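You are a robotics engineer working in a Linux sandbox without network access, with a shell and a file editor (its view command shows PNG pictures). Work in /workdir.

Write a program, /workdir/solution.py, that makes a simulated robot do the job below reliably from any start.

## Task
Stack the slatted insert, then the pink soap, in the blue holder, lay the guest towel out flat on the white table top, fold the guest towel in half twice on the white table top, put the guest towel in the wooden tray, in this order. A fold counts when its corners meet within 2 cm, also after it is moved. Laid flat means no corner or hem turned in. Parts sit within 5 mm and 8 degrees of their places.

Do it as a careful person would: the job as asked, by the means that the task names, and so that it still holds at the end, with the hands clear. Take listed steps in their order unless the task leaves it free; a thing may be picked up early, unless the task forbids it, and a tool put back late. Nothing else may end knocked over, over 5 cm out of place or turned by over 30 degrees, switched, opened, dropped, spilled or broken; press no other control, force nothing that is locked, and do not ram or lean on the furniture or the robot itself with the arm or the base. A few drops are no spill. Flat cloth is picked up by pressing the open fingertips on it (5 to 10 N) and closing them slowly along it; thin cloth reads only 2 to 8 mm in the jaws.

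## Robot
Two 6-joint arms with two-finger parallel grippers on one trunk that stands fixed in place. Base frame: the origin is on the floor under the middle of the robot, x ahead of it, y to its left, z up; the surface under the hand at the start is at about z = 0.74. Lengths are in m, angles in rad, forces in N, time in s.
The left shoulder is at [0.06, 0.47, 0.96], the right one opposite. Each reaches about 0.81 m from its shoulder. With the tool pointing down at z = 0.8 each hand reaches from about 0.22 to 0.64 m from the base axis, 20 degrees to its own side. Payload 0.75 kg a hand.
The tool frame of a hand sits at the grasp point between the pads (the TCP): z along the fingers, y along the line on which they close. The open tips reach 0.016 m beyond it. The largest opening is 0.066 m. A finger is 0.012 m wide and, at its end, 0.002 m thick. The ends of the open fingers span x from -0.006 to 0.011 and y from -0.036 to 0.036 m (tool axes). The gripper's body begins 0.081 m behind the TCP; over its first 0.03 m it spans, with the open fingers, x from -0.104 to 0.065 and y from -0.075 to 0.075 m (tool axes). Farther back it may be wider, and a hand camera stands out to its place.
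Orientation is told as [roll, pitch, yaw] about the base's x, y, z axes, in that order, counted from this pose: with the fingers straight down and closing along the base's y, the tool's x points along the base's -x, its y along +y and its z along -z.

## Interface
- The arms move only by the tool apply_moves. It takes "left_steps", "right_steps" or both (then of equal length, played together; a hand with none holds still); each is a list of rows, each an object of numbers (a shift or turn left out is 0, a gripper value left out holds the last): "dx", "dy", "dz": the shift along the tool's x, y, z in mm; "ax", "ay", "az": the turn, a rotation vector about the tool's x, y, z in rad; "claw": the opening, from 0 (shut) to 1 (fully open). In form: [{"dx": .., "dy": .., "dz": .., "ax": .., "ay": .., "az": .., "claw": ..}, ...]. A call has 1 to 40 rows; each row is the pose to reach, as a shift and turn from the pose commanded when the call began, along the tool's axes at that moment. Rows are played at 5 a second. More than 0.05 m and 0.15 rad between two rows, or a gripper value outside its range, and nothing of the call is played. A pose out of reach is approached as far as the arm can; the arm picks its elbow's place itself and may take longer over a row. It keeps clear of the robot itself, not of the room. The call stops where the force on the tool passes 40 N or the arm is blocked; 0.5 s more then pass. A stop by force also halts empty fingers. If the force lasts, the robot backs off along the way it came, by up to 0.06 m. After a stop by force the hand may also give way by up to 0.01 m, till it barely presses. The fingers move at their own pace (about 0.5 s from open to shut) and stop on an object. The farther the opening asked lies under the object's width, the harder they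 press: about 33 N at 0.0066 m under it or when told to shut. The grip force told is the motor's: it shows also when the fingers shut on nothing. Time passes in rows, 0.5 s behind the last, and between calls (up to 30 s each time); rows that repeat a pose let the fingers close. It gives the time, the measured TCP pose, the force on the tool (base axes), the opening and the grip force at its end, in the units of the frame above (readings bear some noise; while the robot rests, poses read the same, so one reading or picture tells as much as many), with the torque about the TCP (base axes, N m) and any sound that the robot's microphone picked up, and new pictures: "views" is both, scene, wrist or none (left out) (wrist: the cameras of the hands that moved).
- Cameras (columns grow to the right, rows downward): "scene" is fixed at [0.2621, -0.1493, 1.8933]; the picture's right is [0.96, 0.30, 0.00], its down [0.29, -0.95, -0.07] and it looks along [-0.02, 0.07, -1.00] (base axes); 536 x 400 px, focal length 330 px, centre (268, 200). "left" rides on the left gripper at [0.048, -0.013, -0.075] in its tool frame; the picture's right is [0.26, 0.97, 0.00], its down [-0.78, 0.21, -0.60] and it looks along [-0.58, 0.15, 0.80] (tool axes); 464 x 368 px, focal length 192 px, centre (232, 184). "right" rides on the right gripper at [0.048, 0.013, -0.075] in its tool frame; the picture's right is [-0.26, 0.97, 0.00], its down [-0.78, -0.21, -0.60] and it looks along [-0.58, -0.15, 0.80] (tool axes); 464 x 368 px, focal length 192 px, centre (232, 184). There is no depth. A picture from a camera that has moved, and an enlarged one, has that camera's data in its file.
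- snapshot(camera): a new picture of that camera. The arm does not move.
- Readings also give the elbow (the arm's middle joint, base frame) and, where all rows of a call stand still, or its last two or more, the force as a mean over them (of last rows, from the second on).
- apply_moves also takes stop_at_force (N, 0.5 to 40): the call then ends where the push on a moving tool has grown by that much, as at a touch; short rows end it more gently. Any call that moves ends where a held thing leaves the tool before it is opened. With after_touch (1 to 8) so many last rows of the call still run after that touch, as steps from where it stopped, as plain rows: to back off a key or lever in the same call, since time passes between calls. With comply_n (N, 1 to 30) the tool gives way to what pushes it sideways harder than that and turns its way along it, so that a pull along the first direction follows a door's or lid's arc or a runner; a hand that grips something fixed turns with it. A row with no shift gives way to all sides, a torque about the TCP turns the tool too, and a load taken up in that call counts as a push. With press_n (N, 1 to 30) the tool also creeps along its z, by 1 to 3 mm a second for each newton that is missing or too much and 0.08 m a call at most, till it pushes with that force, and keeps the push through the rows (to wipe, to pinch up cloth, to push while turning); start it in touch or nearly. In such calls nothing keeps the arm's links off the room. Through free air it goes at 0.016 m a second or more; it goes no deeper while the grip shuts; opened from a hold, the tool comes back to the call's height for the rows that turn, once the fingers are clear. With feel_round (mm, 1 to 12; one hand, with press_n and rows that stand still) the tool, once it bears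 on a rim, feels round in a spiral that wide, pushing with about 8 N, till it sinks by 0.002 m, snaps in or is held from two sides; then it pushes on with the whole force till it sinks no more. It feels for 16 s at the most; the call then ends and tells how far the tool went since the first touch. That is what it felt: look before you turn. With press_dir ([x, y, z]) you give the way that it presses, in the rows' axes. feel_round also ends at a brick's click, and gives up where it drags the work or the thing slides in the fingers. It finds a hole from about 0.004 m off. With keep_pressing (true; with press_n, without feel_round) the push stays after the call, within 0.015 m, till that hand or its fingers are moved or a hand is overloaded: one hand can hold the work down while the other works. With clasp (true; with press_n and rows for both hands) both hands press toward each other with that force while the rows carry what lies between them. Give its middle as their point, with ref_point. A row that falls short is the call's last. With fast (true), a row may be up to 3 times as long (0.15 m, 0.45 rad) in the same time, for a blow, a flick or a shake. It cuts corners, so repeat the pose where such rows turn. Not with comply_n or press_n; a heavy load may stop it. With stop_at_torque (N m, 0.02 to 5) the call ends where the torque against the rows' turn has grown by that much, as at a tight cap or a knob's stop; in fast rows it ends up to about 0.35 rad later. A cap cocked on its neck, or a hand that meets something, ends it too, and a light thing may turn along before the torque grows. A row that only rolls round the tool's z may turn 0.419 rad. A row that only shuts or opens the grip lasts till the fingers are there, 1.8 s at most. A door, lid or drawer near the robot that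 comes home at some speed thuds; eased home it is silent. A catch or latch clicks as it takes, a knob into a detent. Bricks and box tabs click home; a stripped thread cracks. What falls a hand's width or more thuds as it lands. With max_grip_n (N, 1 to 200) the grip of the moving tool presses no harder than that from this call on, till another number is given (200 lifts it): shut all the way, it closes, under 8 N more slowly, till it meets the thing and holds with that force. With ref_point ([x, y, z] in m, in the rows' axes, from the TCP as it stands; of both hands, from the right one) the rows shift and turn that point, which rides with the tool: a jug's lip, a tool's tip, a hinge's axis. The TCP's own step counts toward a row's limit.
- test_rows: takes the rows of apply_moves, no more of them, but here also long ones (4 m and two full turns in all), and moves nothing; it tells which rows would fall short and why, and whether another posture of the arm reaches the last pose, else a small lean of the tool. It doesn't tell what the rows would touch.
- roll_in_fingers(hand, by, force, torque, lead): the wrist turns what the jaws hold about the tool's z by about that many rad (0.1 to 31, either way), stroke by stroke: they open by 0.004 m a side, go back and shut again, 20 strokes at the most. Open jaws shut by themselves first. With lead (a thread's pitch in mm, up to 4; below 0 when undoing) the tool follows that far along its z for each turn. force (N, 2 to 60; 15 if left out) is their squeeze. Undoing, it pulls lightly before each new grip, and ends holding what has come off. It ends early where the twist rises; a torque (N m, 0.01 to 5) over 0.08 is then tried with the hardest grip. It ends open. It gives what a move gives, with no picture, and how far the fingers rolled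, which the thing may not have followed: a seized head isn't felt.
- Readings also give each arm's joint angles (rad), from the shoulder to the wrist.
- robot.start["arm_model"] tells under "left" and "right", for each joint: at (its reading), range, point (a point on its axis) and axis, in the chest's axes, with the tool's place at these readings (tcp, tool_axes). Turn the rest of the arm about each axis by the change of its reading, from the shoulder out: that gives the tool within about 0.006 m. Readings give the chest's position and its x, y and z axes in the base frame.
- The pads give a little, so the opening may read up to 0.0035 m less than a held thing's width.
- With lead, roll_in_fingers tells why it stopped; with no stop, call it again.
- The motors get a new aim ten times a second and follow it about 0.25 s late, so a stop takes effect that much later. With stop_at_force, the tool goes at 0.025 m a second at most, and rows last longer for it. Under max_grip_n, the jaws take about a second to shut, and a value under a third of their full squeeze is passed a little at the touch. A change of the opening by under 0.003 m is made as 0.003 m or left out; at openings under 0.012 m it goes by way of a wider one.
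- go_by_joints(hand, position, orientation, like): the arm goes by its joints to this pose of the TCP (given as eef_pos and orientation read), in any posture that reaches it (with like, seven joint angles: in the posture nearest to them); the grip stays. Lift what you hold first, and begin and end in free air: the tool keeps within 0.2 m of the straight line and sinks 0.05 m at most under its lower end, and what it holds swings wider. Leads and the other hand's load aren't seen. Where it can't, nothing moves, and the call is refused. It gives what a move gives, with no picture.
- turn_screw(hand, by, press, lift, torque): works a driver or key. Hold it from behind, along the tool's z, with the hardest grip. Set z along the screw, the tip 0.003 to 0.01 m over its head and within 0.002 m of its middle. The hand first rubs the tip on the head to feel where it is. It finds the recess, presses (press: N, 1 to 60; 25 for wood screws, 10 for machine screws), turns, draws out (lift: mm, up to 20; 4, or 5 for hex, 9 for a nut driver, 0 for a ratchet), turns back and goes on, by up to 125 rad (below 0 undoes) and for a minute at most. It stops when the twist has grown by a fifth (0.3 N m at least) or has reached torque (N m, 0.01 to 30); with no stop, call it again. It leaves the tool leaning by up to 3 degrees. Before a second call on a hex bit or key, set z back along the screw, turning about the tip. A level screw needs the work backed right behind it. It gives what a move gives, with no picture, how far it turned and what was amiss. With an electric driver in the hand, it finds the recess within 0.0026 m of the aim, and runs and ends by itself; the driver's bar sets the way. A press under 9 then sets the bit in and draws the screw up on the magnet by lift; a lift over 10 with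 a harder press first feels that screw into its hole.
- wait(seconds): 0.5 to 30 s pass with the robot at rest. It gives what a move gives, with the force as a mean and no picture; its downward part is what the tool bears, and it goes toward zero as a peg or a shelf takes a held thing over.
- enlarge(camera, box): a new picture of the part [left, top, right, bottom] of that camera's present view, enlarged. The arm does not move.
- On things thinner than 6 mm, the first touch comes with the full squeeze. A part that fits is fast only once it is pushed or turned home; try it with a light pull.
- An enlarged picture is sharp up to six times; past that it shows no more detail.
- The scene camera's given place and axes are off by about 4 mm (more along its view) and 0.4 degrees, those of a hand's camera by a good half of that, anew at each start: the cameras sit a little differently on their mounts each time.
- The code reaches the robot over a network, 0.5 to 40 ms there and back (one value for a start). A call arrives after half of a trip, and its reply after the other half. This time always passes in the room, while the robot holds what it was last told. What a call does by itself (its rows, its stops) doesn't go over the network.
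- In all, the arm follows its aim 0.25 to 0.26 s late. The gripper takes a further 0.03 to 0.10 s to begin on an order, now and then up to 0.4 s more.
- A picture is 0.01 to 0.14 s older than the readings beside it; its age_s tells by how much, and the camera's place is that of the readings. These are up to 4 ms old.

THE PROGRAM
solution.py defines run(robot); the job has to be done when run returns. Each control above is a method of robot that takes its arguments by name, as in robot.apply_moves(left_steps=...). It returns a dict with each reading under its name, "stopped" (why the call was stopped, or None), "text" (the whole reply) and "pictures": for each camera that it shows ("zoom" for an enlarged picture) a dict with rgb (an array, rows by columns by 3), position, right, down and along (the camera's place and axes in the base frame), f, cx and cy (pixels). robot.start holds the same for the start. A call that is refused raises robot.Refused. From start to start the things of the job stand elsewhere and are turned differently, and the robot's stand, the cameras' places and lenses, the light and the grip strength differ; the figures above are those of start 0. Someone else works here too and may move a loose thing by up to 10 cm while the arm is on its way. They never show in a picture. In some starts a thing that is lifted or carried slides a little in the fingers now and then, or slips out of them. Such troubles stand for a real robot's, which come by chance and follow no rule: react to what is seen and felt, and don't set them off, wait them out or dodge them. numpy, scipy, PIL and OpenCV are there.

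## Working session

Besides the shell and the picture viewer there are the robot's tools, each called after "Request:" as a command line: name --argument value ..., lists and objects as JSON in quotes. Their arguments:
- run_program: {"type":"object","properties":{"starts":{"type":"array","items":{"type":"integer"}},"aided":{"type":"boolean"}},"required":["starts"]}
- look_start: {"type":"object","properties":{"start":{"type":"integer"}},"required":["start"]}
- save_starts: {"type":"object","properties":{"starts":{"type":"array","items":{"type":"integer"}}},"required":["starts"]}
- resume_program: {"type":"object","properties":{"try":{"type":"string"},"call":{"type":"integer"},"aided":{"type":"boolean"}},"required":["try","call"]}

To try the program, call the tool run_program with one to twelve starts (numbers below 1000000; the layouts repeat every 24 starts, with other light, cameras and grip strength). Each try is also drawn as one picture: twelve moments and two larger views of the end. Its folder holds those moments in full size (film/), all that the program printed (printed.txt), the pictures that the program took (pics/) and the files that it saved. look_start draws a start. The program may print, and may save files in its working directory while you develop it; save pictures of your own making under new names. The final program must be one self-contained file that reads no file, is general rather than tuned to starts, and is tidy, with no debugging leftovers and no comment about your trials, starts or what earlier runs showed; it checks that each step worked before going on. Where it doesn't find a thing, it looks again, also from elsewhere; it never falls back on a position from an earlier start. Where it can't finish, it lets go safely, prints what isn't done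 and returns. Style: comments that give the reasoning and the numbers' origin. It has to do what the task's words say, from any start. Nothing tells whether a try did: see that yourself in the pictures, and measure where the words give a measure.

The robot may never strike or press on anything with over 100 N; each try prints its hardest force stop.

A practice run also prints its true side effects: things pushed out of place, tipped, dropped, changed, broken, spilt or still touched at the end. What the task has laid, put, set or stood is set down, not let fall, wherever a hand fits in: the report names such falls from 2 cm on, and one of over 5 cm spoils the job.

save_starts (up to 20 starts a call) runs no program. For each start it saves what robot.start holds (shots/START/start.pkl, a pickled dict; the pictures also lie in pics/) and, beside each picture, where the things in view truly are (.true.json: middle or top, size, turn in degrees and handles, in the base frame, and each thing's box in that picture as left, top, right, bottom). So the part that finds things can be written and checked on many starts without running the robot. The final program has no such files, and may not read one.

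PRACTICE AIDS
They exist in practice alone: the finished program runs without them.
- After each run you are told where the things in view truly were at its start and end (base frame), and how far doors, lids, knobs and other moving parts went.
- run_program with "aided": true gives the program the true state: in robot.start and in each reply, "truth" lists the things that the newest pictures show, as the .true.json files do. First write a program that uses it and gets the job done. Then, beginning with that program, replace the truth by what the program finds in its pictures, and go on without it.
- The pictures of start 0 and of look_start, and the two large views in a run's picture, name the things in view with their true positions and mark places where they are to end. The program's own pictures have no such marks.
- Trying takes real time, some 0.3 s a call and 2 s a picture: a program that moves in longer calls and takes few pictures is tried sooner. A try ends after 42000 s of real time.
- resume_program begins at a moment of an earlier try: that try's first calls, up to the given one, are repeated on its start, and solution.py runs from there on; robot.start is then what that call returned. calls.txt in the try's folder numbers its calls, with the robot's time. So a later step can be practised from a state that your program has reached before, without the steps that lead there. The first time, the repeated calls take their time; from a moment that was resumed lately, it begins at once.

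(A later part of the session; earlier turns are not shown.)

```bash
cd /workdir/dev/parts && cat 3_vision*
```

```text
# ------------------------------------------------------------------ pictures

# Sizes and corner radii as measured in enlarged pictures. A tint is (ln G/R, ln B/G) less that
# of the table's white, which makes it the same under every light and in every camera.
Shape = namedtuple('Shape', 'length width height radius profile tint')
Cloth = namedtuple('Cloth', 'view outline own z')  # the outline runs anticlockwise, a point every 2 mm
# A profile lists (height, how far the ends stand back there, how far the sides do).
SHAPES = {'holder': Shape(0.092, 0.066, 0.016, 0.015, [(0, 0.003, 0.003), (0.012, 0, 0), (0.016, 0.0015, 0.0015)], (0.20, 0.23)),
          'insert': Shape(0.074, 0.050, 0.017, 0.001, [(0, 0.010, 0.001), (0.011, 0, 0), (0.017, 0, 0)], (-0.19, -0.26)),
          'soap': Shape(0.070, 0.045, 0.026, 0.007, [(0, 0.004, 0.004), (0.005, 0, 0), (0.021, 0, 0), (0.026, 0.004, 0.004)], (-0.25, 0.06)),
          'tray': Shape(0.325, 0.190, 0.022, 0.014, [(0, 0.003, 0.003), (0.022, 0, 0)], (-0.21, -0.13))}
DARKEST = {'holder': -2.2, 'insert': -1.5, 'soap': -1.2, 'tray': -1.9, 'towel': -2.7}  # ln of brightness against white
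COVERS = {'holder': ('insert', 'soap', 'towel'), 'insert': ('soap', 'towel'), 'soap': ('towel',), 'tray': ('towel',)}
SEAT = {'insert': TABLE_Z + 0.006, 'soap': TABLE_Z + 0.023}  # the holder's floor, and the top of the insert on it
TOWEL_LENGTH, TOWEL_WIDTH = 0.397, 0.275
LAYER = 0.005  # each layer of the towel lies this much higher than the one under it


def shell(thing, spot, floor):
    """Points whose hull is the thing, standing at that spot and height."""
    s = SHAPES[thing]
    out = along(np.radians(np.add.outer([0, 90, 180, 270], [1, 30, 60, 89]).ravel())).T
    ring = np.sign(out) * (np.array([s.length, s.width]) / 2 - s.radius) + out * s.radius
    axes = np.array([along(spot[2]), across(spot[2])])
    return np.vstack([np.c_[spot[:2] + (ring - np.sign(out) * back) @ axes, np.full(len(ring), floor + z)]
                      for z, *back in s.profile])


def floor_under(thing, spot, spots):
    """The height at which a thing stands: that of its seat if it is over the holder."""
    return SEAT[thing] if thing in SEAT and 'holder' in spots and dist(spot, spots['holder']) < 0.04 else TABLE_Z


def solve(misfit, doubt, noise):
    """The numbers with the least misfit, given that they lie about zero with the covariance doubt;
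    and their covariance afterwards. Neighbouring edge points err alike, so all of them together weigh
    as much as 25 independent ones; those that are off by many times the noise count less and less."""
    root = np.linalg.cholesky(doubt)

    def weighted(x, width):
        r = misfit(root @ x) / noise
        return np.r_[np.sign(r) * width * np.sqrt(np.log1p((r / width) ** 2) * 25 / len(r)), x]

    x = np.zeros(len(doubt))
    for width in (20, 2):  # first with all points in play, then with those that agree
        result = least_squares(weighted, x, args=(width,), max_nfev=25, ftol=1e-4)
        x = result.x
    return root @ x, root @ np.linalg.inv(result.jac.T @ result.jac) @ root.T


class View:
    """One picture, with its camera's geometry and its pixels sorted by colour."""

    def __init__(self, picture, white=None):
        self.origin = np.array(picture['position'], float)
        self.axes = np.array([picture['right'], picture['down'], picture['along']], float)
        self.focal, self.centre = picture['f'], np.array([picture['cx'], picture['cy']]) - 0.5
        log = np.log(cv2.GaussianBlur(np.asarray(picture['rgb'], np.float32), (0, 0), 0.8) + 3)
        tone = np.dstack([log[..., 1] - log[..., 0], log[..., 2] - log[..., 1], log.mean(2)])
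        if white is None:  # the table is the brightest of what has hardly any colour
            plain = tone[np.hypot(tone[..., 0] + 0.04, tone[..., 1] + 0.08) < 0.2]
            white = np.median(plain[plain[:, 2] >= np.percentile(plain[:, 2], 80)], 0)
        self.white, self.tint, self.light = white, (tone - white)[..., :2], (tone - white)[..., 2]
        # The robot is a dark, bluish grey. An outline next to it or to the picture's border is not a thing's own.
        dark = (np.linalg.norm(self.tint, axis=2) < 0.16) & (self.light < np.where(self.tint[..., 1] > 0.05, -0.7, -1.0))
        dark = cv2.morphologyEx(dark.astype(np.uint8), cv2.MORPH_OPEN, np.ones((max(5, int(self.focal / 100)),) * 2, np.uint8))
        dark[[0, -1]] = dark[:, [0, -1]] = 1
        self.hidden = cv2.dilate(dark, np.ones((9, 9), np.uint8)) > 0

    def pixel(self, points):
        d = (np.asarray(points) - self.origin) @ self.axes.T
        return self.centre + self.focal * d[..., :2] / np.maximum(d[..., 2:], 1e-3)

    def ground(self, pixels, z):
        ray = (pixels - self.centre) / self.focal @ self.axes[:2] + self.axes[2]
        return self.origin[:2] + ray[..., :2] * (z - self.origin[2]) / np.minimum(ray[..., 2:], -0.02)

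    def grain(self, xy):
        """The size of a pixel on the table."""
        return max((np.r_[xy[:2], TABLE_Z + 0.015] - self.origin) @ self.axes[2], 0.03) / self.focal

    def carried(self, old, new):
        """The same picture, had the hand that bears the camera been at the new frame instead of the old."""
        view, turn = copy(self), new[1] @ old[1].T
        view.origin, view.axes = new[0] + turn @ (self.origin - old[0]), self.axes @ turn.T
        return view

    def sample(self, image, points, z=TABLE_Z):
        """An image's values at points of the table; NaN where they are out of view."""
        uv = self.pixel(np.concatenate([points, np.full_like(points[..., :1], z)], -1))
        return map_coordinates(image, [uv[..., 1], uv[..., 0]], output=float, order=1, cval=np.nan)

    def bare(self, points):
        """Which points show as bare table top."""
        return (self.sample(self.light, points) > -0.6) & (self.sample(np.linalg.norm(self.tint, axis=2), points) < 0.12)

    def mask(self, thing):
        if thing == 'towel':  # teal, tint (0.54, 0.06)
            mask = (self.tint[..., 0] > 0.2) & (self.tint[..., 1] < 0.5 * self.tint[..., 0] + 0.02)
        else:  # an edge pixel mixes the thing's tint with white: the same hue, in part
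            tint = np.array(SHAPES[thing].tint)
            share = self.tint @ tint / (tint @ tint)
            mask = (share > 0.42) & (abs(cross(unit(tint), self.tint)) < 0.03 + 0.07 * share)
        mask &= self.light > DARKEST[thing]
        mask = cv2.morphologyEx(mask.astype(np.uint8), cv2.MORPH_OPEN, np.ones((3, 3), np.uint8))
        slot = 0.006 if thing == 'insert' else 0.0  # bridges the slots between the slats
        size = 2 * int(slot * self.focal / (self.origin[2] - TABLE_Z)) + 3
        return cv2.morphologyEx(mask, cv2.MORPH_CLOSE, np.ones((size, size), np.uint8))

    def contours(self, thing):
        """Outlines of the patches in a thing's colour, largest first. The two woods are so alike
        that single pixels do not tell them apart; the median hue of a whole patch does."""
        mask, found = self.mask(thing), []
        patches = cv2.findContours(mask, cv2.RETR_EXTERNAL, cv2.CHAIN_APPROX_NONE)[0]
        for contour in sorted(patches, key=len, reverse=True)[:20]:
            inside = cv2.drawContours(np.zeros_like(mask), [contour], 0, 1, -1) & mask > 0
            tint = np.median(self.tint[inside], 0)
            if len(contour) > 15 and thing in ('towel', max(SHAPES, key=lambda name: unit(SHAPES[name].tint) @ tint)):
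                found.append(contour[:, 0].astype(float))
        return found

    def own(self, pixels, covers=()):
        """Which pixels of an outline do not border on the robot or on a thing in front."""
        hidden = self.hidden.copy()
        for thing in covers:
            hidden |= cv2.dilate(self.mask(thing), np.ones((9, 9), np.uint8)) > 0
        column, row = np.round(pixels).astype(int).T
        return ~hidden[row, column]

    def edge(self, thing, near):
        """Pixels on the outline of a rigid thing near that place, spaced at a hundredth of its girth."""
        shape = SHAPES[thing]
        pieces = [c for c in self.contours(thing)
                  if dist(self.ground(c.mean(0), TABLE_Z + 0.015), near) < shape.length / 2 + 0.025]
        if not pieces:
            return np.zeros((0, 2))
        ring = resampled(hull(np.vstack(pieces)), (shape.length + shape.width) / 50 / self.grain(near))
        slack = np.linalg.norm(ring[:, None] - np.vstack(pieces), axis=2).min(1)  # large where the hull spans a gap
        return ring[self.own(ring, COVERS[thing]) & (slack < 2 + 0.004 / self.grain(near))]

    def misfit(self, points, edge):
        """How far pixels of an edge lie outside the outline of some points, in metres."""
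        ring = hull(self.pixel(points))
        sides = np.roll(ring, -1, 0) - ring
        sides /= np.maximum(np.linalg.norm(sides, axis=1, keepdims=True), 1e-9)
        return (cross(edge[:, None] - ring, sides).max(1) + 0.5) * self.grain(points.mean(0))  # contours run inside

    def fit(self, thing, near, floor):
        """The spot of a thing near that spot, and the share of its girth that bears it out."""
        edge, best = self.edge(thing, near), (None, 0.0)
        for spot in (near, near + [0, 0, np.pi / 2]) if len(edge) > 15 else ():
            def misfit(change):
                return self.misfit(shell(thing, spot + change, floor), edge)

            change = solve(misfit, np.diag([0.05, 0.05, 0.5]) ** 2, 0.0005 + self.grain(near) / 2)[0]
            good = abs(misfit(change)) < 0.002 + self.grain(near)
            score = (good.sum() - 0.5 * (~good).sum()) / 100
            if score > best[1]:
                best = spot + change, score
        return best


class Eyes:
    """Finds things for the map, and ties the hands to it."""

    def __init__(self, arms):
        self.arms, self.robot, self.white, self.whole = arms, arms.robot, {}, {}
        arms.park()
        view = self.view()
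        xs, ys = np.arange(0.1, 0.85, 0.01), np.arange(-0.4, 0.9, 0.01)
        self.grid = np.dstack(np.meshgrid(xs, ys, indexing='ij'))
        # The table stands square to the robot. Floor and wall are darker than its top by 0.35 or more.
        light = view.sample(view.light, self.grid)
        self.near_edge = xs[np.argmax(np.mean(light[:, ys < 0.4] > -0.45, axis=1) > 0.3)]
        drop = np.median(np.nan_to_num(light[xs > 0.3, :-2] - light[xs > 0.3, 2:]), axis=0) * (ys[2:] > 0.3)
        self.left_edge = ys[np.argmax(drop)] if drop.max() > 0.15 else ys[-1]

    def view(self, camera='scene', centre=None, half=0.0):
        """A new picture; with a centre, an enlarged one of the table that far round it."""
        if centre is None:
            picture = self.robot.snapshot(camera=camera)['pictures'][camera]
        else:
            whole = self.whole[camera]
            middle, size = whole.pixel(np.r_[centre[:2], TABLE_Z + 0.015]), np.array(whole.light.shape[::-1])
            reach = max(half / whole.grain(centre), 30)  # six times is as sharp as it gets
            box = np.r_[np.clip(middle - reach, 0, size - 30), np.clip(middle + reach, 30, size)]
            picture = self.robot.enlarge(camera=camera, box=[int(b) for b in box])['pictures']['zoom']
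        view = View(picture, self.white.get(camera))
        self.white[camera] = view.white
        if camera in HANDS:
            view = view.carried(self.arms.reading(camera), self.arms.true_frame(camera, self.arms.bias[camera]))
        if centre is None:
            self.whole[camera] = view
        return view

    def outlooks(self):
        """Cameras to look with: the scene's with the arms out of the way in two manners, then the hands' from high up."""
        for place in ((0.06, 0.25), (0.27, 0.47)):
            self.arms.park(place=place)
            yield 'scene'
        for hand, y in ((LEFT, 0.42), (LEFT, 0.15), (RIGHT, -0.1), (RIGHT, -0.4)):
            self.arms.park()
            self.arms.move({hand: pose([0.36, y], 1.05, 0)})
            yield hand

    def survey(self, camera, things):
        """The spots of those things that a camera shows, each taken from an enlarged picture."""
        whole, places, best = self.view(camera), [], {}
        for thing in things:
            for contour in whole.contours(thing):
                spot, length, _ = bounding_box(whole.ground(contour, TABLE_Z + 0.015))
                on_table = self.near_edge < spot[0] < 0.9 and -0.7 < spot[1] < self.left_edge
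                if on_table and 0.4 < length / SHAPES[thing].length < 1.7 and all(dist(spot, p) > 0.02 for p in places):
                    places.append(spot)
                    close = self.view(camera, spot, SHAPES[thing].length / 2 + 0.05)
                    for name in things:  # from the bottom of the stack up, so that each one's floor is known
                        seen, score = close.fit(name, spot, floor_under(name, spot, {n: b[0] for n, b in best.items()}))
                        if score > best.get(name, (None, 0.4))[1]:
                            best[name] = seen, score
        check(camera, best)  #D
        return {name: spot for name, (spot, _) in best.items()}

    def find(self, needed, things=('holder', 'insert', 'soap')):
        spots = {}
        for camera in self.outlooks():
            spots = {**self.survey(camera, things), **spots}
            if all(name in spots for name in needed):
                return spots
        raise Setback('cannot find the ' + ' and the '.join(name for name in needed if name not in spots))

    def clutter(self):
        """Points that the last scene picture does not show as bare table."""
        return self.grid[~self.whole['scene'].bare(self.grid) | (self.grid[..., 1] > self.left_edge)]

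    def cloth(self, z, camera='scene'):
        """The towel as a camera shows it, taking its edge to lie at that height; None if it is not in view."""
        view = self.view(camera)
        for enlarged in (False, True):
            patches = [(c, view.ground(c, z)) for c in view.contours('towel')]
            patches = [(c, o) for c, o in patches if 0.1 < o[:, 0].mean() < 0.9 and abs(o[:, 1].mean()) < 0.7]
            if not patches:
                return None
            contour, outline = max(patches, key=lambda patch: area(patch[1]))
            if not enlarged:
                middle = bounding_box(outline)[0]
                view = self.view(camera, middle, abs(contour - view.pixel(np.r_[middle[:2], z])).max() * view.grain(middle) + 0.025)
        outline = resampled(outline if cv2.contourArea(outline.astype(np.float32), True) > 0 else outline[::-1], 0.002)
        return Cloth(view, outline, view.sample(view.hidden.astype(float), outline, z) == 0, z)

    def find_cloth(self, z):
        for camera in self.outlooks():
            cloth = self.cloth(z, camera)
            if cloth and cloth.own.mean() > 0.6 and area(cloth.outline) > 0.01:
                check_cloth(cloth)  #D
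                return cloth
        raise Setback('cannot find the towel')

    def tie(self, hand, view, misfit, noise):
        """Corrects an arm's bias till its camera sees an outline where the map has it (a Kalman step).
        Where no likely bias makes the two agree, it leaves the bias alone and gives False."""
        arms, bias = self.arms, self.arms.bias[hand]
        old = arms.true_frame(hand, bias)

        def rest(change):
            return misfit(view.carried(old, arms.true_frame(hand, bias + change)))

        change, doubt = solve(rest, arms.doubt[hand] + np.diag(BIAS_DRIFT ** 2), noise)
        agreed = np.median(abs(rest(change))) < 2 * noise and dist(arms.true_frame(hand, bias + change)[0], old[0]) < 0.025
        before = arms.where(hand); arms.bias[hand] = bias + change; after = arms.where(hand); arms.bias[hand] = bias  #D
        log('  tie', hand[0], agreed, mm(after - before), 'rest', mm(np.percentile(abs(rest(change)), [50, 90])), len(rest(change)))  #D
        if agreed:
            arms.bias[hand], arms.doubt[hand] = bias + change, doubt
        return agreed

    def tie_to_thing(self, hand, thing, spot, floor=TABLE_Z):
        view = self.view(hand)
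        seen, score = view.fit(thing, spot, floor)
        log('  sees', thing, seen is not None and mm(seen - spot), round(score, 2))  #D
        # Cameras and readings together err by up to 2.5 cm and 0.2 rad; more than that is the thing's own move.
        if score < 0.15 or dist(seen, spot) > 0.03 or abs(wrap(seen[2] - spot[2], np.pi)) > 0.3:
            raise Setback(f'the {thing} is not where it was')
        points, edge = shell(thing, spot, floor), view.edge(thing, seen)
        self.tie(hand, view, lambda v: v.misfit(points, edge), 0.0005 + view.grain(spot) / 2)

    def hover(self, hand, p, thing, spot, floor=TABLE_Z, height=0.065):
        """Comes in over a pose, higher than the crumpled towel, and ties the open hand to the thing under it."""
        aim, over = self.arms.aim[hand], at_height(shifted(p, *-p[4:] * 0.05), floor + height)
        self.arms.move({hand: [at_height(aim, max(aim[2], 0.86)), at_height(over, max(over[2], 0.86)), over]}, gap=OPEN)
        self.tie_to_thing(hand, thing, spot, floor)

    def tie_to_cloth(self, hand, cloth, xy):
        """Goes by the towel's edge within 9 cm of the place that is to be touched."""
        view, outline = self.view(hand), cloth.outline
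        tree, sides = cKDTree(outline), np.roll(outline, -2, 0) - np.roll(outline, 2, 0)
        sides /= np.maximum(np.linalg.norm(sides, axis=1, keepdims=True), 1e-9)
        edge = np.vstack(view.contours('towel') + [np.zeros((0, 2))])[::3]
        seen = view.ground(edge, cloth.z)
        edge = edge[view.own(edge) & (np.linalg.norm(seen - xy[:2], axis=1) < 0.09) & cloth.own[tree.query(seen)[1]]]

        def misfit(v):
            points = v.ground(edge, cloth.z)
            nearest = tree.query(points)[1]
            return cross(points - outline[nearest], sides[nearest])

        agreed = len(edge) > 20 and self.tie(hand, view, misfit, 0.0015)
        if not agreed and not view.sample(view.mask('towel'), xy[None, :2], cloth.z) > 0:
            raise Setback('the towel is not where it was')
```

```bash
cd /workdir/dev/parts && cat 4_stack*
```

```text
# ------------------------------------------------------------------ holder, insert and soap

OVER_RIM = TABLE_Z + SHAPES['holder'].height + 0.002  # fingertips that open any lower wedge in the holder and lift it


def mismatch(a, b):
    """Distance and angle between two spots of things that look the same when turned end for end."""
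    return dist(a, b), abs(wrap(a[2] - b[2], np.pi))


def grasp_pose(thing, spot, floor):
    """Upright, closing across the short side. The holder is as wide as the open jaws, so it is taken by its wall."""
    wall = 0.031 if thing == 'holder' else 0.0
    z = floor + (0.006 if thing == 'soap' else 0.008)
    return pose(spot[:2] + across(spot[2]) * wall, z if floor == TABLE_Z else max(z, OVER_RIM), spot[2])


def astray(shift, turn):
    """The cost of a holder that stands so far from home: 1 for about half of the 5 cm or 30 degrees allowed."""
    return (shift / 0.025) ** 2 + (wrap(turn, np.pi) / 0.2) ** 2


def plan_push(holder, home, left_edge, spare=0.0):
    """The best single push towards home, with both fingertips square against one side: its cost, poses and opening.
    The holder follows the hand along an arc, or aslant, as long as the line of force runs between the fingertips."""
    lean = 0.4  # the fingers widen upwards; leaning, they stay off the soap
    side, slant, turn, length = (g.reshape(-1, 1) for g in np.meshgrid(
        range(4), np.linspace(-0.4, 0.4, 9), np.linspace(-1.2, 1.2, 25), dist(holder, home) * np.linspace(0.3, 1.1, 9)))
    depth, gap = np.where(side % 2, 0.033, 0.046), np.where(side % 2, 0.054, 0.040)  # the flat part of each side
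    line = depth * np.tan(abs(slant)) + 0.04 ** 2 * abs(turn) / length  # its friction acts about 4 cm from its middle
    share = np.linspace(0, 1, 7)
    first = holder[2] + side * np.pi / 2
    middles = holder[:2, None, None] + along(first + slant + turn * share / 2) * length * share * np.sinc(turn * share / 2 / np.pi)
    yaws = first + turn * share
    fingers = middles - along(yaws) * (depth + 0.005)
    wrists = fingers - along(yaws) * ((WRIST_TO_TCP + TIP) * np.sin(lean) + 0.015 * (share == 0))
    wall = left_edge + 0.075  # the wall is 14 cm beyond the table, and the wrist 5 cm thick
    barred = (np.hypot(*wrists - SHOULDER[LEFT][:2, None, None]) > STRETCH + 0.012 - spare) | (wrists[1] > wall - spare)
    strain = line[:, 0] / (gap[:, 0] / 2 - 0.006)
    costs = astray(np.hypot(*middles[..., -1] - home[:2, None]), holder[2] + turn[:, 0] - home[2]) + strain ** 2
    costs[barred.any(1) | (strain > 1)] = np.inf
    k = np.argmin(costs)
    unwound = yaws[k] - yaws[k, 0] + easy_yaw(LEFT, holder, yaws[k, 0])
    return costs[k], [pose(xy, TABLE_Z + 0.008, yaw, along(yaw) * lean) for xy, yaw in zip(fingers[:, k].T, unwound)], gap[k, 0]


class Stack:
    """Builds the stack with the left hand, which must stand upright to seat a part. Where the holder is too far
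    for that, or in the towel's way, it is borrowed: set down elsewhere while empty, and pushed home afterwards."""

    def __init__(self, arms, eyes, towel):
        self.arms, self.eyes, self.towel = arms, eyes, towel
        self.home, self.borrowed = None, False  # where the holder stood when a hand first touched it
        self.grid = eyes.grid[::2, ::2].reshape(-1, 2)

    @staticmethod
    def beyond(xy):
        """How far a place lies outside the reach of the upright left hand, with 15 mm to spare for its bias."""
        return np.linalg.norm(xy[..., :2] - SHOULDER[LEFT][:2], axis=-1) - (STRETCH - 0.015)

    def crowding(self, thing, spot, starts, ends):
        """By how much a thing would come too near to others on each of some straight ways."""
        radius = np.hypot(*SHAPES[thing][:2]) / 2
        clutter = self.eyes.clutter()
        clutter = clutter[np.linalg.norm(clutter - spot[:2], axis=1) > radius + 0.02]  # its top is seen displaced
        return np.array([max(radius + 0.015 - off_segment(clutter, a, b).min(), 0) for a, b in zip(starts, ends)])

    def free_spot(self, thing, spot, clear_of):
        """The nearest free place in reach and clear of another spot; for a thing that must slide there, the way must be free too."""
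        places = self.grid[(self.beyond(self.grid) < -0.015) & (np.linalg.norm(self.grid - clear_of[:2], axis=1) > 0.12)]
        cost = np.linalg.norm(places - spot[:2], axis=1) + 20 * self.crowding(thing, spot, places, places)
        if self.beyond(spot) > 0.01:
            cost += 5 * self.crowding(thing, spot, [spot[:2]] * len(places), places)
        return np.r_[places[np.argmin(cost)], spot[2]]

    def berth(self, holder):
        """The spot to stack at: in reach, free, out of the towel's way, and so turned that one push takes the holder home."""
        places = self.grid[(self.beyond(self.grid) < 0) & (self.grid[:, 1] < self.eyes.left_edge - 0.07)]
        spots = [np.r_[p, self.home[2] + turn] for p in places[places[:, 0] > 0.54] for turn in np.linspace(-1.2, 1.2, 9)]
        spots = np.array([s for s in spots if not self.towel.needs(s)])
        costs = [plan_push(s, self.home, self.eyes.left_edge, spare=0.025)[0] + 5 * dist(s, self.home) for s in spots]
        return spots[np.argmin(costs + 50 * self.crowding('holder', holder, spots[:, :2], spots[:, :2]))]

    def slide(self, thing, spot, goal, top):
        """Draws a thing over the table with two fingertips on its top, which a leaning hand can do from afar."""
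        arms, hand = self.arms, min(HANDS, key=lambda h: max(dist(SHOULDER[h], spot), dist(SHOULDER[h], goal)))
        yaw = azimuth(hand, spot)
        start, end = (within_reach(hand, pose(s, top, yaw, along(yaw) * 0.2)) for s in (spot, goal))
        log('slide', thing, hand, start, end)  #D
        self.eyes.hover(hand, start, thing, spot)
        self.borrowed |= thing == 'holder'
        arms.move({hand: [shifted(start, dz=0.035), shifted(start, dz=0.012)]}, step=0.006, gap=0.025)
        arms.bear([hand], 2.0)
        arms.move({hand: at_height(end, arms.aim[hand][2])}, step=0.008, force=2.0)
        arms.move({hand: shifted(arms.aim[hand], dz=0.03)}, step=0.01)

    def carry(self, thing, spots, goal, seat=None):
        """Lifts a thing just clear of the others, so that a slip is no fall, and sets it down at a spot or in its seat."""
        arms, spot = self.arms, spots[thing].copy()
        floor = floor_under(thing, spot, spots)
        spot[2] = azimuth(LEFT, spot) + np.pi / 2 + wrap(spot[2] - azimuth(LEFT, spot) - np.pi / 2, np.pi)  # near wall
        turn = wrap(goal[2] - spot[2], np.pi)
        grasp, place = grasp_pose(thing, spot, floor), grasp_pose(thing, np.r_[goal[:2], spot[2] + turn], TABLE_Z)
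        grasp[3] = easy_yaw(LEFT, (spot + goal) / 2, spot[2] + turn / 2, np.pi) - turn / 2
        place[3] = grasp[3] + turn
        log('carry', thing, spot, goal)  #D
        from_afar = seat and dist(spot, goal) > 0.04
        if from_afar:  # what is held will hide most of the holder, so the hand is tied to it while still empty
            self.eyes.hover(LEFT, place, 'holder', goal)
        bias_at_holder = arms.bias[LEFT]
        self.eyes.hover(LEFT, grasp, thing, spot, floor)
        self.borrowed |= thing == 'holder'
        arms.move({LEFT: shifted(grasp, dz=0.028)}, step=0.01, gap=0.025 if thing == 'holder' else OPEN)
        arms.settle(LEFT)
        arms.move({LEFT: grasp}, step=0.005)
        arms.settle(LEFT)
        arms.jaws([LEFT], 0.0)
        width, taken_at = arms.gap(LEFT), arms.where(LEFT)[2]
        log('  gap', width, 'z', mm(taken_at - floor), arms.reply['left_contact_force'])  #D
        if abs(width - (0.005 if thing == 'holder' else SHAPES[thing].width)) > 0.004:
            raise Setback(f'the jaws did not close on the {thing}')
        place[2] = taken_at - floor + (seat or TABLE_Z)
        heap = self.eyes.whole['scene'].sample(self.eyes.whole['scene'].mask('towel'), np.linspace(spot[:2], goal[:2]))
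        height = taken_at - floor + TABLE_Z + (0.09 if np.nansum(heap) > 2 else 0.05 if thing == 'holder' else 0.04)
        arms.move({LEFT: at_height(grasp, height)}, step=0.01)
        if from_afar:
            arms.bias[LEFT] = bias_at_holder
            aside = across(place[3]) * np.copysign(0.085, across(place[3]) @ (SHOULDER[LEFT][:2] - goal[:2]))
            arms.move({LEFT: at_height(shifted(place, *aside + along(place[3]) * 0.015), height)}, step=0.02)
            footprint = goal[:2] + 0.8 * (shell('holder', goal, 0)[:, :2] - goal[:2])
            log('  bare', self.eyes.view(LEFT).bare(footprint).mean())  #D
            if self.eyes.view(LEFT).bare(footprint).mean() > 0.15:
                raise Setback('the holder is not where it was')
        arms.move({LEFT: at_height(place, height)}, step=0.02)
        arms.move({LEFT: shifted(place, dz=0.014)}, step=0.005)
        arms.settle(LEFT)
        if seat:  # the part may have slid in the fingers
            hand = arms.where(LEFT)
            held, score = self.eyes.view(LEFT).fit(thing, hand[[0, 1, 3]], seat + hand[2] - place[2])
            log('  held', held is not None and mm(np.r_[held[:2] - hand[:2], wrap(held[2] - hand[3], np.pi)]), round(score, 2))  #D
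            if score > 0.3 and dist(held, hand) < 0.025:
                place = shifted(place, *hand[:2] - held[:2])
                arms.move({LEFT: shifted(place, dz=0.012)}, step=0.005)
                arms.settle(LEFT)
        arms.move({LEFT: at_height(place, max(place[2], OVER_RIM if seat else 0))}, step=0.004)
        log('  down', mm(arms.where(LEFT) - place), arms.gap(LEFT), arms.reply['left_contact_force'])  #D
        arms.jaws([LEFT], width + 0.014)
        if arms.gap(LEFT) < width + 0.011:  # the tips have met the holder's walls after all
            log('  WEDGED', arms.gap(LEFT))  #D
            arms.jaws([LEFT], width + 0.002)
        arms.move({LEFT: shifted(arms.aim[LEFT], dz=0.04)}, step=0.008)

    def seat(self, part, play=0.0035):
        """Takes the next step towards seating a part. True once it is seen to sit."""
        spots = self.eyes.find(['holder', part])
        holder = self.towel.stack = spots['holder']
        offset, angle = mismatch(spots[part], holder)
        if offset < play and angle < play * 26:  # the task's 5 mm and 8 degrees, less what a picture may be off
            return True
        thing, goal, site = part, holder, holder
        if offset > 0.04 and (self.beyond(holder) > 0.01 or self.towel.needs(holder, slack=0.01)):
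            self.home = self.home if self.borrowed else holder
            site = self.berth(holder)
            thing, goal = 'holder', site
            for other in {part, 'soap'} & set(spots):
                if dist(spots[other], site) < 0.095:
                    thing, goal = other, self.free_spot(other, spots[other], site)
        if thing == 'holder' and part == 'soap':  # the insert in it leaves no room for a finger, but takes it along
            self.slide(thing, holder, goal, SEAT['soap'])
        elif self.beyond(spots[thing]) > (0.02 if offset < 0.04 else 0.01):
            top = SEAT['insert'] if thing == 'holder' else TABLE_Z + SHAPES[thing].height
            self.slide(thing, spots[thing], self.free_spot(thing, spots[thing], site), top)
        elif goal is not holder:
            self.carry(thing, spots, goal)
        else:  # the insert has some play, and the soap is to sit in the middle of both
            under = spots.get('insert', holder) if part == 'soap' else holder
            self.carry(part, spots, np.r_[holder[:2] + np.clip(under[:2] - holder[:2], -0.003, 0.003) / 2, holder[2]], SEAT[part])
        return False

    def bring_home(self):
        """Pushes a borrowed holder back. True once it is seen well inside the 5 cm and 30 degrees that are allowed."""
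        if not self.borrowed:
            return True
        arms, holder = self.arms, self.eyes.find(['holder'])['holder']
        offset, angle = mismatch(holder, self.home)
        if offset < 0.04 and angle < 0.42:
            return True
        cost, path, gap = plan_push(holder, self.home, self.eyes.left_edge)
        if cost > astray(offset, angle):
            raise Setback('no push would bring the holder nearer to where it stood')
        start, end = (shifted(p, *along(p[3]) * -0.015) for p in (path[0], path[-1]))
        log('push', holder, self.home, cost, start, end, gap)  #D
        self.eyes.hover(LEFT, pose(holder, 0, start[3]), 'holder', holder, height=0.11)
        arms.move({LEFT: [shifted(start, *-start[4:] * 0.08, 0.08), shifted(start, dz=0.02)]}, step=0.015, gap=gap)
        arms.settle(LEFT)
        arms.move({LEFT: [start] + path + [end, shifted(end, *-end[4:] * 0.05, 0.05)]}, step=0.006)
        return False
```

```bash
cd /workdir/dev/parts && cat 5_towel*
```

```text
# ------------------------------------------------------------------ the towel

Tip = namedtuple('Tip', 'xy inward angle')
HALF_SPAN = 0.185  # of the hands on a long side: taut enough to hang flat, and too slack to draw a ridge in the hem
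CORNER_DEPTH = 0.015  # a pinch nearer to the corner loses it, a deeper one leaves a kink


def tips(cloth):
    """The corners of an outline that are sharper than 115 degrees, judged over 25 mm to either side."""
    outline = cloth.outline
    back, ahead = np.roll(outline, 12, 0) - outline, np.roll(outline, -12, 0) - outline
    angles = np.arctan2(cross(ahead, back), np.sum(ahead * back, 1)) % (2 * np.pi)
    sharpest = np.min([np.roll(angles, k) for k in range(-12, 13)], 0)
    return [Tip(outline[k], heading(ahead[k]) + angles[k] / 2, angles[k])
            for k in np.flatnonzero((angles == sharpest) & (angles < 2.0))]


def hem_contrast(cloth, a, b):
    """How clearly an edge shows along the middle of the way from a to about b, where it shows least."""
    share, normal = np.linspace(0.3, 0.7, 30)[:, None], across(heading(b - a))
    bows, skews = (g.reshape(-1, 1, 1) for g in np.meshgrid(np.linspace(-0.012, 0.012, 9), np.linspace(-0.03, 0.03, 21)))
    lines = a + share * (b - a) + (4 * share * (1 - share) * bows + share * skews) * normal
    light = [cloth.view.sample(cloth.view.light, lines + normal * side, cloth.z) for side in (-0.003, 0, 0.003)]
    return np.nan_to_num(np.ptp(np.reshape(light, (3, -1, 6, 5)).mean(3), axis=0)).min(1).max()


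def lies_flat(cloth):
    """Whether the outline is the whole rectangle: full in area, with no side short and no corner missing."""
    corners = quadrangle(cloth.outline)
    sides = np.linalg.norm(np.roll(corners, -1, 0) - corners, axis=1)
    missing = cKDTree(cloth.outline).query(corners)[0]
    log('  sides', mm(sides), mm(missing))  #D
    return (area(cloth.outline) > 0.96 * TOWEL_LENGTH * TOWEL_WIDTH and missing.max() < 0.010 and
            np.all(sides > np.tile([TOWEL_LENGTH - 0.018, TOWEL_WIDTH - 0.008], 2)))


def lies_folded(cloth, folds):
    """Whether the outline has the size of so many clean folds. Corners that miss each other add
    half of the miss to the size across the crease, and all of it to the size along the crease."""
    _, length, width = bounding_box(cloth.outline)
    least, most = {1: ((0.385, 0.125), (0.416, 0.155)), 2: ((0.180, 0.125), (0.215, 0.165))}[folds]
    return least[0] < length < most[0] and least[1] < width < most[1] and area(cloth.outline) > 0.85 * length * width


def nipping_pose(xy, z, way, gap):
    """Pointing along a way as flatly as the gripper's body allows, one finger over the other, with the lower tip at that place."""
    half, lean = gap / 2 + 0.002, 0.9
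    return pose(xy + along(way) * half * np.cos(lean), z + half * np.sin(lean), way - np.pi / 2, along(way) * lean)


class Towel:
    """Spreads, folds and stows the towel. It is worked with its long sides along y, where both hands reach it."""

    def __init__(self, arms, eyes):
        self.arms, self.eyes = arms, eyes
        self.tray = eyes.find(['tray'], ['tray'])['tray']
        self.middle = max(shell('tray', self.tray, 0)[:, 1].max() + TOWEL_LENGTH / 2 + 0.03, 0.0)
        self.near = max(0.255, eyes.near_edge + 0.012)  # nearer than that, the grippers would meet the robot's platform
        self.stack = None  # where the holder stands
        self.last_held = None
        self.folds = 0
        self.facing = 0.0  # about where the open end of the twice folded towel points
        log('zone', self.middle, self.near, eyes.left_edge)  #D

    def needs(self, holder, slack=0.0):
        """Whether a holder at that spot would be in the way of the fingers round the flat towel, or of the towel drawn to the left."""
        x, y, _ = shell('holder', holder, 0).min(0) + slack
        return x < (self.near + 0.33 if y < self.middle + 0.26 else 0.52)

    def sight_tray(self):
        """Ties the right hand to the map by the tray, from two sides, as cloth is too vague for a first tie."""
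        self.tray = self.eyes.find(['tray'], ['tray'])['tray']
        near_end = self.tray[:2] - along(wrap(self.tray[2], np.pi)) * 0.09
        for yaw in (0.0, 1.6):
            self.eyes.hover(RIGHT, pose(near_end, 0, yaw), 'tray', self.tray, height=0.13)
        return True

    def leaning_forward(self, hand, p):
        """The pose, leaning as far as the reach asks in the one way that keeps the fingertips level; or None."""
        leaned = (p + np.r_[0, 0, 0, 0, along(p[3]) * lean] for lean in np.arange(0, 0.7, 0.05))
        return next((q for q in leaned if reachable(hand, shifted(q, *-self.arms.bias[hand][6:]))), None)

    def pinching_pose(self, hand, tip):
        """Front towards the cloth, closing across the corner; where the reach asks for it, the hand
        turns away from its shoulder by up to 0.8 rad. None if that is not enough."""
        xy = tip.xy + along(tip.inward) * CORNER_DEPTH
        out = azimuth(hand, xy)
        if xy[0] < 0.24 or dist(xy, self.stack) < 0.09:
            return None
        yaws = out + np.linspace(np.clip(wrap(tip.inward - out), -2.7, 2.7), 0, 20)
        poses = (self.leaning_forward(hand, pose(xy, TABLE_Z, yaw)) for yaw in yaws if abs(wrap(yaw - tip.inward)) < 0.8)
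        return next((p for p in poses if p is not None), None)

    def approach(self, cloth, poses, gap):
        """Ties the hands to the cloth from above: a camera that leans far sees the edge too glancingly."""
        arms = self.arms
        over = {h: pose(p[:2] - p[4:] * 0.03, p[2] + 0.06, p[3], p[4:] / 3) for h, p in poses.items()}
        arms.move({h: [at_height(p, max(min(arms.aim[h][2], 0.90), 0.83)), p] for h, p in over.items()}, gap=gap)
        for h, p in poses.items():
            self.eyes.tie_to_cloth(h, cloth, p)

    def pinch(self, cloth, poses, layers=1):
        """Presses the open fingertips down, closes them, and makes sure that they hold cloth. A second
        layer comes along only with the full opening and a press that keeps it from sliding under the first."""
        arms, (gap, force, least) = self.arms, (0.059, 6.0, 0.0015) if layers == 1 else (OPEN, 12.0, 0.007)
        self.approach(cloth, poses, gap)
        arms.move({h: shifted(p, dz=0.03) for h, p in poses.items()}, step=0.015)
        arms.move({h: shifted(p, dz=0.007 + 0.011 * np.linalg.norm(p[4:])) for h, p in poses.items()}, step=0.005)
        arms.bear(poses, force)
        log('  pinch', *[(h[0], mm(p), mm(arms.where(h) - p)[:3], arms.reply[h + '_contact_force'][2]) for h, p in poses.items()])  #D
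        arms.jaws(poses, 0.0)
        if layers == 2: peek(self.eyes, LEFT, 'shut')  #D
        arms.move({h: shifted(arms.aim[h], dz=0.02) for h in poses}, step=0.01)
        log('  gaps', mm([arms.gap(h) * 10 for h in poses]))  #D
        if any(arms.gap(h) < least for h in poses):
            raise Setback('the pinch did not take the cloth')

    def abreast(self, path, toe, half=HALF_SPAN):
        """Takes both hands side by side through some (x, z), their fronts turned inward by toe."""
        self.arms.move({h: [pose([x, self.middle + half * SIDE[h]], z, -toe * SIDE[h]) for x, z in path] for h in HANDS})

    def release(self, hands=HANDS):
        arms, hands = self.arms, sorted(self.arms.holding & set(hands))
        self.last_held = np.mean([arms.aim[h][:2] for h in hands], 0)
        arms.move({h: at_height(arms.aim[h], min(arms.aim[h][2], 0.775)) for h in hands}, step=0.01)
        arms.jaws(hands, 0.04)
        arms.move({h: shifted(arms.aim[h], dz=0.04) for h in hands}, step=0.01)

    def join_in(self, hand, choose):
        """While one hand holds on, the other pinches the tip that choose finds in a new picture. False if there is none."""
        for _ in range(3):
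            self.arms.park([hand])
            cloth = self.eyes.cloth(TABLE_Z + LAYER)
            check_cloth(cloth)  #D
            tip = cloth and choose(cloth)
            p = tip and self.pinching_pose(hand, tip)
            if p is None:
                break
            with suppress(Setback):
                self.pinch(cloth, {hand: p})
                return True
            self.arms.jaws([hand], OPEN)
        return False

    def take_diagonal(self, cloth):
        """Hangs the towel from a tip and draws it along the table. What trails last is a true corner, and if it lies
        a diagonal away (0.48, less the pinch and some slack), so is the held tip: then the right hand takes it too."""
        arms, middle = self.arms, cloth.outline.mean(0)
        away_from = middle if self.last_held is None else self.last_held
        found = sorted(tips(cloth), key=lambda tip: -dist(tip.xy, away_from))
        choices = ((h, self.pinching_pose(h, tip)) for h in HANDS for tip in found + [Tip(middle, azimuth(h, middle), 0)])
        hand, p = next(((h, p) for h, p in choices if p is not None), (None, None))
        if hand is None:
            raise Setback('the towel is out of reach')
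        self.last_held = p[:2]
        self.pinch(cloth, {hand: p})
        if hand == RIGHT:  # it can only bring the towel over to the left hand
            arms.move({RIGHT: [pose(p, 1.25, 1.2), pose([0.34, 0.0], 1.25, 1.2), pose([0.36, 0.16], 0.79, 1.2)]})
            return False
        path = [(0.34, 0.10, 1.25), (0.32, -0.11, 1.25), (0.32, -0.11, 1.22), (0.35, 0.12, 1.06), (0.39, 0.44, 0.80)]
        arms.move({LEFT: [pose((p[:2] + middle) / 2, 1.05, (p[3] - np.pi / 2) / 2)] + [pose(q, q[2], -np.pi / 2) for q in path]})

        def tail(drawn):
            tip = min(tips(drawn), key=lambda t: t.xy[1], default=None)
            log('  span', tip and (mm(dist(tip.xy, arms.aim[LEFT])), mm(tip.xy), mm(tip.angle)))  #D
            return tip if tip and dist(tip.xy, arms.aim[LEFT]) > 0.44 else None

        return self.join_in(RIGHT, tail)

    def top_peak(self, cloth, hands):
        """Of the two corners that show when the diagonal is laid out, the one on the upper flap, and the hand nearer to it.
        Its long hem shows all the way to the other hand; lifting the lower flap instead would drape the upper one over it."""
        best = 0.065, None, None  # the weave alone gives up to 0.055
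        for hand in hands:
            partner = self.arms.aim[OTHER[hand]][:2]
            for tip in tips(cloth):
                if abs(dist(tip.xy, partner) - TOWEL_LENGTH + 0.02) < 0.025 and abs(tip.xy[0] - partner[0]) > 0.13:
                    contrast = hem_contrast(cloth, tip.xy, partner)
                    log('  peak', hand, mm(tip.xy), mm(dist(tip.xy, partner)), mm(tip.angle), contrast, self.pinching_pose(hand, tip) is not None)  #D
                    if contrast > best[0] and tip.angle < 1.9:
                        best = contrast, hand, tip
        return best[1:]

    def take_long_side(self):
        """Goes from a hold on the diagonal to one on a long side. The lays start with a nearly level stretch
        that brushes the hanging corners back; laying the other way brings the other flap to the top."""
        inward = [(0.45, 1.08), (0.56, 1.06), (0.56, 0.97), (0.51, 0.915), (0.39, 0.895), (0.265, 0.775)]
        outward = [(0.33, 1.08), (0.26, 1.06), (0.26, 0.97), (0.30, 0.915), (0.39, 0.90), (0.52, 0.775)]
        for path in (inward, outward) * 2:
            self.abreast([(x + self.near - 0.255, z) for x, z in path], np.pi / 2, half=0.222)
            cloth = self.eyes.cloth(TABLE_Z + LAYER)
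            check_cloth(cloth)  #D
            hand, tip = self.top_peak(cloth, HANDS) if cloth else (None, None)
            if tip and self.pinching_pose(hand, tip) is not None:
                self.release([hand])
                return self.join_in(hand, lambda laid: self.top_peak(laid, [hand])[1])
        return False

    def lay_out(self, inward):
        """Hangs the towel from the long side that the hands hold, and draws it onto the table behind them."""
        path = [(0.18, 0.95), (0.29, 1.04), (0.29, 1.04), (0.29, 0.99), (0.16, 0.94), (0.02, 0.77), (0.01, 0.752)]
        if inward:
            self.abreast([(self.near + x, z) for x, z in path], np.pi / 4)
        else:
            self.abreast([(self.near + 0.28 - x, z) for x, z in path], 3 * np.pi / 4)

    def side_to_lay_from(self, cloth):
        """For a towel that is nearly open: pinching poses for a long side with two clean corners, and whether it is the near
        one. What was just held is the likelier to be curled, so the other is preferred, unless its hem is tucked under."""
        choices, middle = [], cloth.outline.mean(0)
        full_width = bounding_box(cloth.outline)[2] > TOWEL_WIDTH - 0.008
        for a, b in combinations(sorted(tips(cloth), key=lambda tip: -tip.xy[1]), 2):
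            centre = (a.xy + b.xy) / 2
            if abs(dist(a.xy, b.xy) - TOWEL_LENGTH + 0.008) < 0.018 and dist(centre, middle) > 0.08 and a.xy[1] - b.xy[1] > 0.25:
                poses = {LEFT: self.pinching_pose(LEFT, a), RIGHT: self.pinching_pose(RIGHT, b)}
                log('  pair', mm(a.xy), mm(b.xy), mm(dist(a.xy, b.xy)), a.angle, b.angle, [p is not None for p in poses.values()])  #D
                if all(p is not None for p in poses.values()):
                    fresh = self.last_held is None or dist(centre, self.last_held) > 0.1
                    choices.append((fresh == full_width, poses, centre[0] < middle[0]))
        return max(choices, key=lambda choice: choice[0], default=(0, None, None))[1:]

    def spread(self, cloth):
        poses, near = self.side_to_lay_from(cloth) if area(cloth.outline) > 0.72 * TOWEL_LENGTH * TOWEL_WIDTH else (None, None)
        if poses:
            self.pinch(cloth, poses)
            self.lay_out(inward=near)
        elif self.take_diagonal(cloth) and self.take_long_side():
            self.lay_out(inward=True)
        self.release()

    def far_corners(self, cloth):
        _, _, right, left = quadrangle(cloth.outline)
        back = heading(right - left) - np.pi / 2
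        poses = {h: self.pinching_pose(h, Tip(xy, back + SIDE[h] * np.pi / 4, 0)) for h, xy in zip(HANDS, (left, right))}
        return poses if all(p is not None for p in poses.values()) else None

    def corner_ahead(self, hand):
        """The corner of the lower layer, which a hand's camera sees just beyond the corner that the hand holds."""
        view, aim = self.eyes.view(hand), self.arms.aim[hand]
        edge = np.vstack(view.contours('towel') + [np.zeros((0, 2))])
        seen = view.ground(edge, TABLE_Z + LAYER) - aim[:2]
        seen = seen[(seen[:, 0] > 0.005) & (np.linalg.norm(seen, axis=1) < 0.15)]
        if len(seen) < 20:
            raise Setback('the lower layer does not show')
        return aim[:2] + seen[np.argmax(seen @ [1, SIDE[hand]])]

    def fold_lengthwise(self, cloth, poses):
        """Lifts the far side, lays the lower half down as it hangs, and doubles back over it. A side that is
        simply turned over rolls its hem and springs out by 4 cm; this way the hem stays flat."""
        arms, toe = self.arms, 1.9
        self.pinch(cloth, poses)
        self.abreast([(0.48, 0.82), (0.42, 1.03), (0.50, 1.03)], toe)
        arms.robot.wait(seconds=1)  # till it hangs still
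        self.abreast([(0.50, 1.01), (0.38, 0.95), (0.335, 0.89), (0.345, 0.85), (0.38, 0.825), (0.41, 0.81)], toe)
        lower = {h: self.corner_ahead(h) for h in HANDS}
        log('  lower', mm(list(lower.values())), mm(corners()))  #D
        # The held corners stick out 10 mm. The second fold will draw the upper layer 7 mm to the left, so it is laid to the right.
        middle = (lower[LEFT][1] + lower[RIGHT][1]) / 2 - 0.007
        # The carry will draw the lower right corner out by 18 mm, so the one on it is laid half of that beyond it.
        x = {LEFT: lower[LEFT][0] - 0.008, RIGHT: lower[RIGHT][0] - 0.008 + 0.005}
        arms.move({h: [pose([x[h], middle + HALF_SPAN * SIDE[h]], z, -toe * SIDE[h]) for z in (0.785, 0.756)] for h in HANDS}, step=0.01)
        self.release()

    def fold_across(self, cloth):
        """Pinches both layers at the middle of the strip's left end, draws the strip to where the left hand
        reaches its other end too, and turns it over like a page, the hand pitching along with the cloth."""
        arms = self.arms
        near_left, near_right, far_right, far_left = quadrangle(cloth.outline)
        left, right = (near_left + far_left) / 2, (near_right + far_right) / 2
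        way = heading(right - left)

        def on_strip(end, ahead, z, pitch):  # 6 mm to the free side, which is the flatter one
            return pose(end + along(way) * ahead + across(way) * 0.006, z, way, along(way) * pitch)

        self.pinch(cloth, {LEFT: on_strip(left, 0.018, TABLE_Z + 0.006, 0.8)}, layers=2)
        way, right = -np.pi / 2, np.array([0.39, 0.11])
        arms.move({LEFT: [on_strip(left, -0.03, 0.78, 0.7), on_strip(right, -0.34, 0.86, 0.4)]})
        drawn = self.eyes.cloth(cloth.z)
        check_cloth(drawn)  #D
        if drawn is None:
            raise Setback('the strip does not show')
        near_left, near_right, far_right, far_left = quadrangle(drawn.outline[drawn.outline[:, 1] < drawn.outline[:, 1].min() + 0.12])
        right, way = (near_right + far_right) / 2, heading(far_right - near_right) - np.pi / 2
        log('  end', mm(right), way, arms.gap(LEFT))  #D
        # Let go 35 mm short, the pleat between the fingers springs open and the end lands on the other.
        peek(self.eyes, LEFT, 'drawn')  #D
        arms.move({LEFT: [on_strip(right, *stage) for stage in ((-0.30, 0.88, 0.3), (-0.20, 0.89, -0.2), (-0.12, 0.86, -0.5))]})
        peek(self.eyes, LEFT, 'high')  #D
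        arms.move({LEFT: on_strip(right, -0.035, 0.79, -0.65)})
        peek(self.eyes, LEFT, 'low')  #D
        arms.jaws([LEFT], OPEN)
        peek(self.eyes, LEFT, 'open')  #D
        arms.move({LEFT: on_strip(right, 0.0, 0.84, -0.45)}, step=0.01)
        arms.move({LEFT: on_strip(right, -0.03, 0.92, 0.0)})

    def shove(self, hand, cloth, goal):
        """Slides and turns the folded towel under 3 N from the open fingertips; its layers cling together and keep their places."""
        arms, spot = self.arms, bounding_box(cloth.outline)[0]
        turn = wrap(goal[2] - self.open_end(spot))
        yaw = azimuth(hand, spot) - turn / 2
        self.approach(cloth, {hand: pose(spot, TABLE_Z + 0.02, yaw)}, OPEN)
        arms.move({hand: pose(spot, TABLE_Z + 0.028, yaw)}, step=0.006)
        arms.bear([hand], 3.0)
        arms.move({hand: pose(goal, arms.aim[hand][2], yaw + turn)}, step=0.008, force=3.0)
        self.facing = goal[2]
        arms.move({hand: shifted(arms.aim[hand], dz=0.05)}, step=0.015)

    def open_end(self, spot):
        """The heading from the second crease to the end where the four corners lie."""
        return self.facing + wrap(spot[2] - self.facing, np.pi)

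    def nip(self, cloth, crease, way):
        """Slides the lower finger under the two creases and brings the upper one down on them."""
        arms, gap = self.arms, 0.05
        before = nipping_pose(crease - along(way) * 0.012, TABLE_Z + 0.005, way, gap)
        arms.move({RIGHT: pose(before, 0.92, before[3], before[4:] / 3)})
        self.approach(cloth, {RIGHT: before}, gap)
        arms.move({RIGHT: shifted(before, dz=0.025)}, step=0.015)
        arms.move({RIGHT: before}, step=0.006)
        arms.settle(RIGHT)
        arms.bear([RIGHT], 0.5)
        table = TABLE_Z + 0.005 + arms.aim[RIGHT][2] - before[2]
        for depth in (0.016, 0.028):
            inside = crease + along(way) * depth
            arms.move({RIGHT: nipping_pose(inside, table, way, gap)}, step=0.005, gap=gap)
            for narrower in (0.038, 0.026, 0.016):  # by stages, so that the lower tip stays where it is
                arms.move({RIGHT: nipping_pose(inside, table + 0.002, way, narrower)}, step=0.003, gap=narrower)
            arms.jaws([RIGHT], 0.0)
            log('  nip', arms.gap(RIGHT) * 1000)  #D
            if arms.gap(RIGHT) > 0.0075:  # one crease reads 5 mm, both read 9 to 11
                return
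        raise Setback('the jaws did not take all four layers')

    def carry(self, cloth):
        """Draws the towel by its creased long side low over the tray's rim; lifted clear, it would sag and bunch."""
        arms, (spot, _, width) = self.arms, bounding_box(cloth.outline)
        end, ahead = self.open_end(spot), 0.015  # the open end drags more, so the grip is that much nearer to it
        self.nip(cloth, spot[:2] - across(end) * width / 2 + along(end) * ahead, end + np.pi / 2)
        arms.move({RIGHT: at_height(arms.aim[RIGHT], 0.805)}, step=0.015)
        self.tray = self.eyes.survey('scene', ['tray']).get('tray', self.tray)  # it may have been moved meanwhile
        axis = wrap(self.tray[2], np.pi)

        def over_tray(leftward, z, lean=0.9):
            return pose(self.tray[:2] + along(axis) * ahead + across(axis) * leftward, z, axis, across(axis) * lean)

        arms.move({RIGHT: over_tray(0.17, 0.805)}, step=0.015)
        log('  nip', arms.gap(RIGHT) * 1000)  #D
        if arms.gap(RIGHT) < 0.0055:
            raise Setback('the towel has slipped')
        arms.move({RIGHT: [over_tray(-0.03, 0.80), over_tray(-0.053, 0.775, 0.7)]}, step=0.012)
        arms.jaws([RIGHT], 0.03)
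        arms.move({RIGHT: [over_tray(-0.08, 0.80, 0.7), over_tray(-0.10, 0.88, 0.4)]}, step=0.015)

    def step(self):
        """Takes the next step that the towel's look calls for. True once it is seen to lie folded in the tray."""
        cloth = self.eyes.find_cloth(TABLE_Z + LAYER * (1 + self.folds))
        flat = lies_flat(cloth)
        rel(self.folds)  #D
        if self.folds and not lies_folded(cloth, self.folds):
            self.folds = 0
        if self.folds == 2:
            return self.stow(cloth)
        poses = flat and self.far_corners(cloth)
        if self.folds == 1:
            self.fold_across(cloth)
            self.folds, self.facing = 2, -np.pi / 2
        elif poses:
            self.fold_lengthwise(cloth, poses)
            self.folds = 1
        else:
            self.spread(cloth)
        return False

    def stow(self, cloth):
        self.tray = self.eyes.find(['tray'], ['tray'])['tray']
        spot, axis = bounding_box(cloth.outline)[0], wrap(self.tray[2], np.pi)
        extent = abs((cloth.outline - self.tray[:2]) @ np.array([along(axis), across(axis)]).T).max(0)
        log('  extent', mm(extent), mm(wrap(spot[2] - axis, np.pi)))  #D
        if np.all(extent < np.array(SHAPES['tray'][:2]) / 2 - 0.006):  # inside its 6 mm walls
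            return True
        # Both hands reach the start of the carry, and the flat-lying gripper, 15 cm long, fits between towel and tray.
        start = np.r_[0.40, max(0.04, self.tray[1] + (0.34 + (0.40 - self.tray[0]) * np.sin(axis)) / np.cos(axis)), axis / 2]
        beside = (spot - self.tray)[:2] @ across(axis)
        if abs(beside) < 0.07:
            self.shove(RIGHT, cloth, np.r_[self.tray[:2], axis])
        elif abs(wrap(self.open_end(spot) - start[2])) > 0.4 or spot[1] > start[1] + 0.03 or beside < 0.31:
            self.shove(LEFT if spot[1] > 0 else RIGHT, cloth, start)
        else:
            self.carry(cloth)
        return False
```

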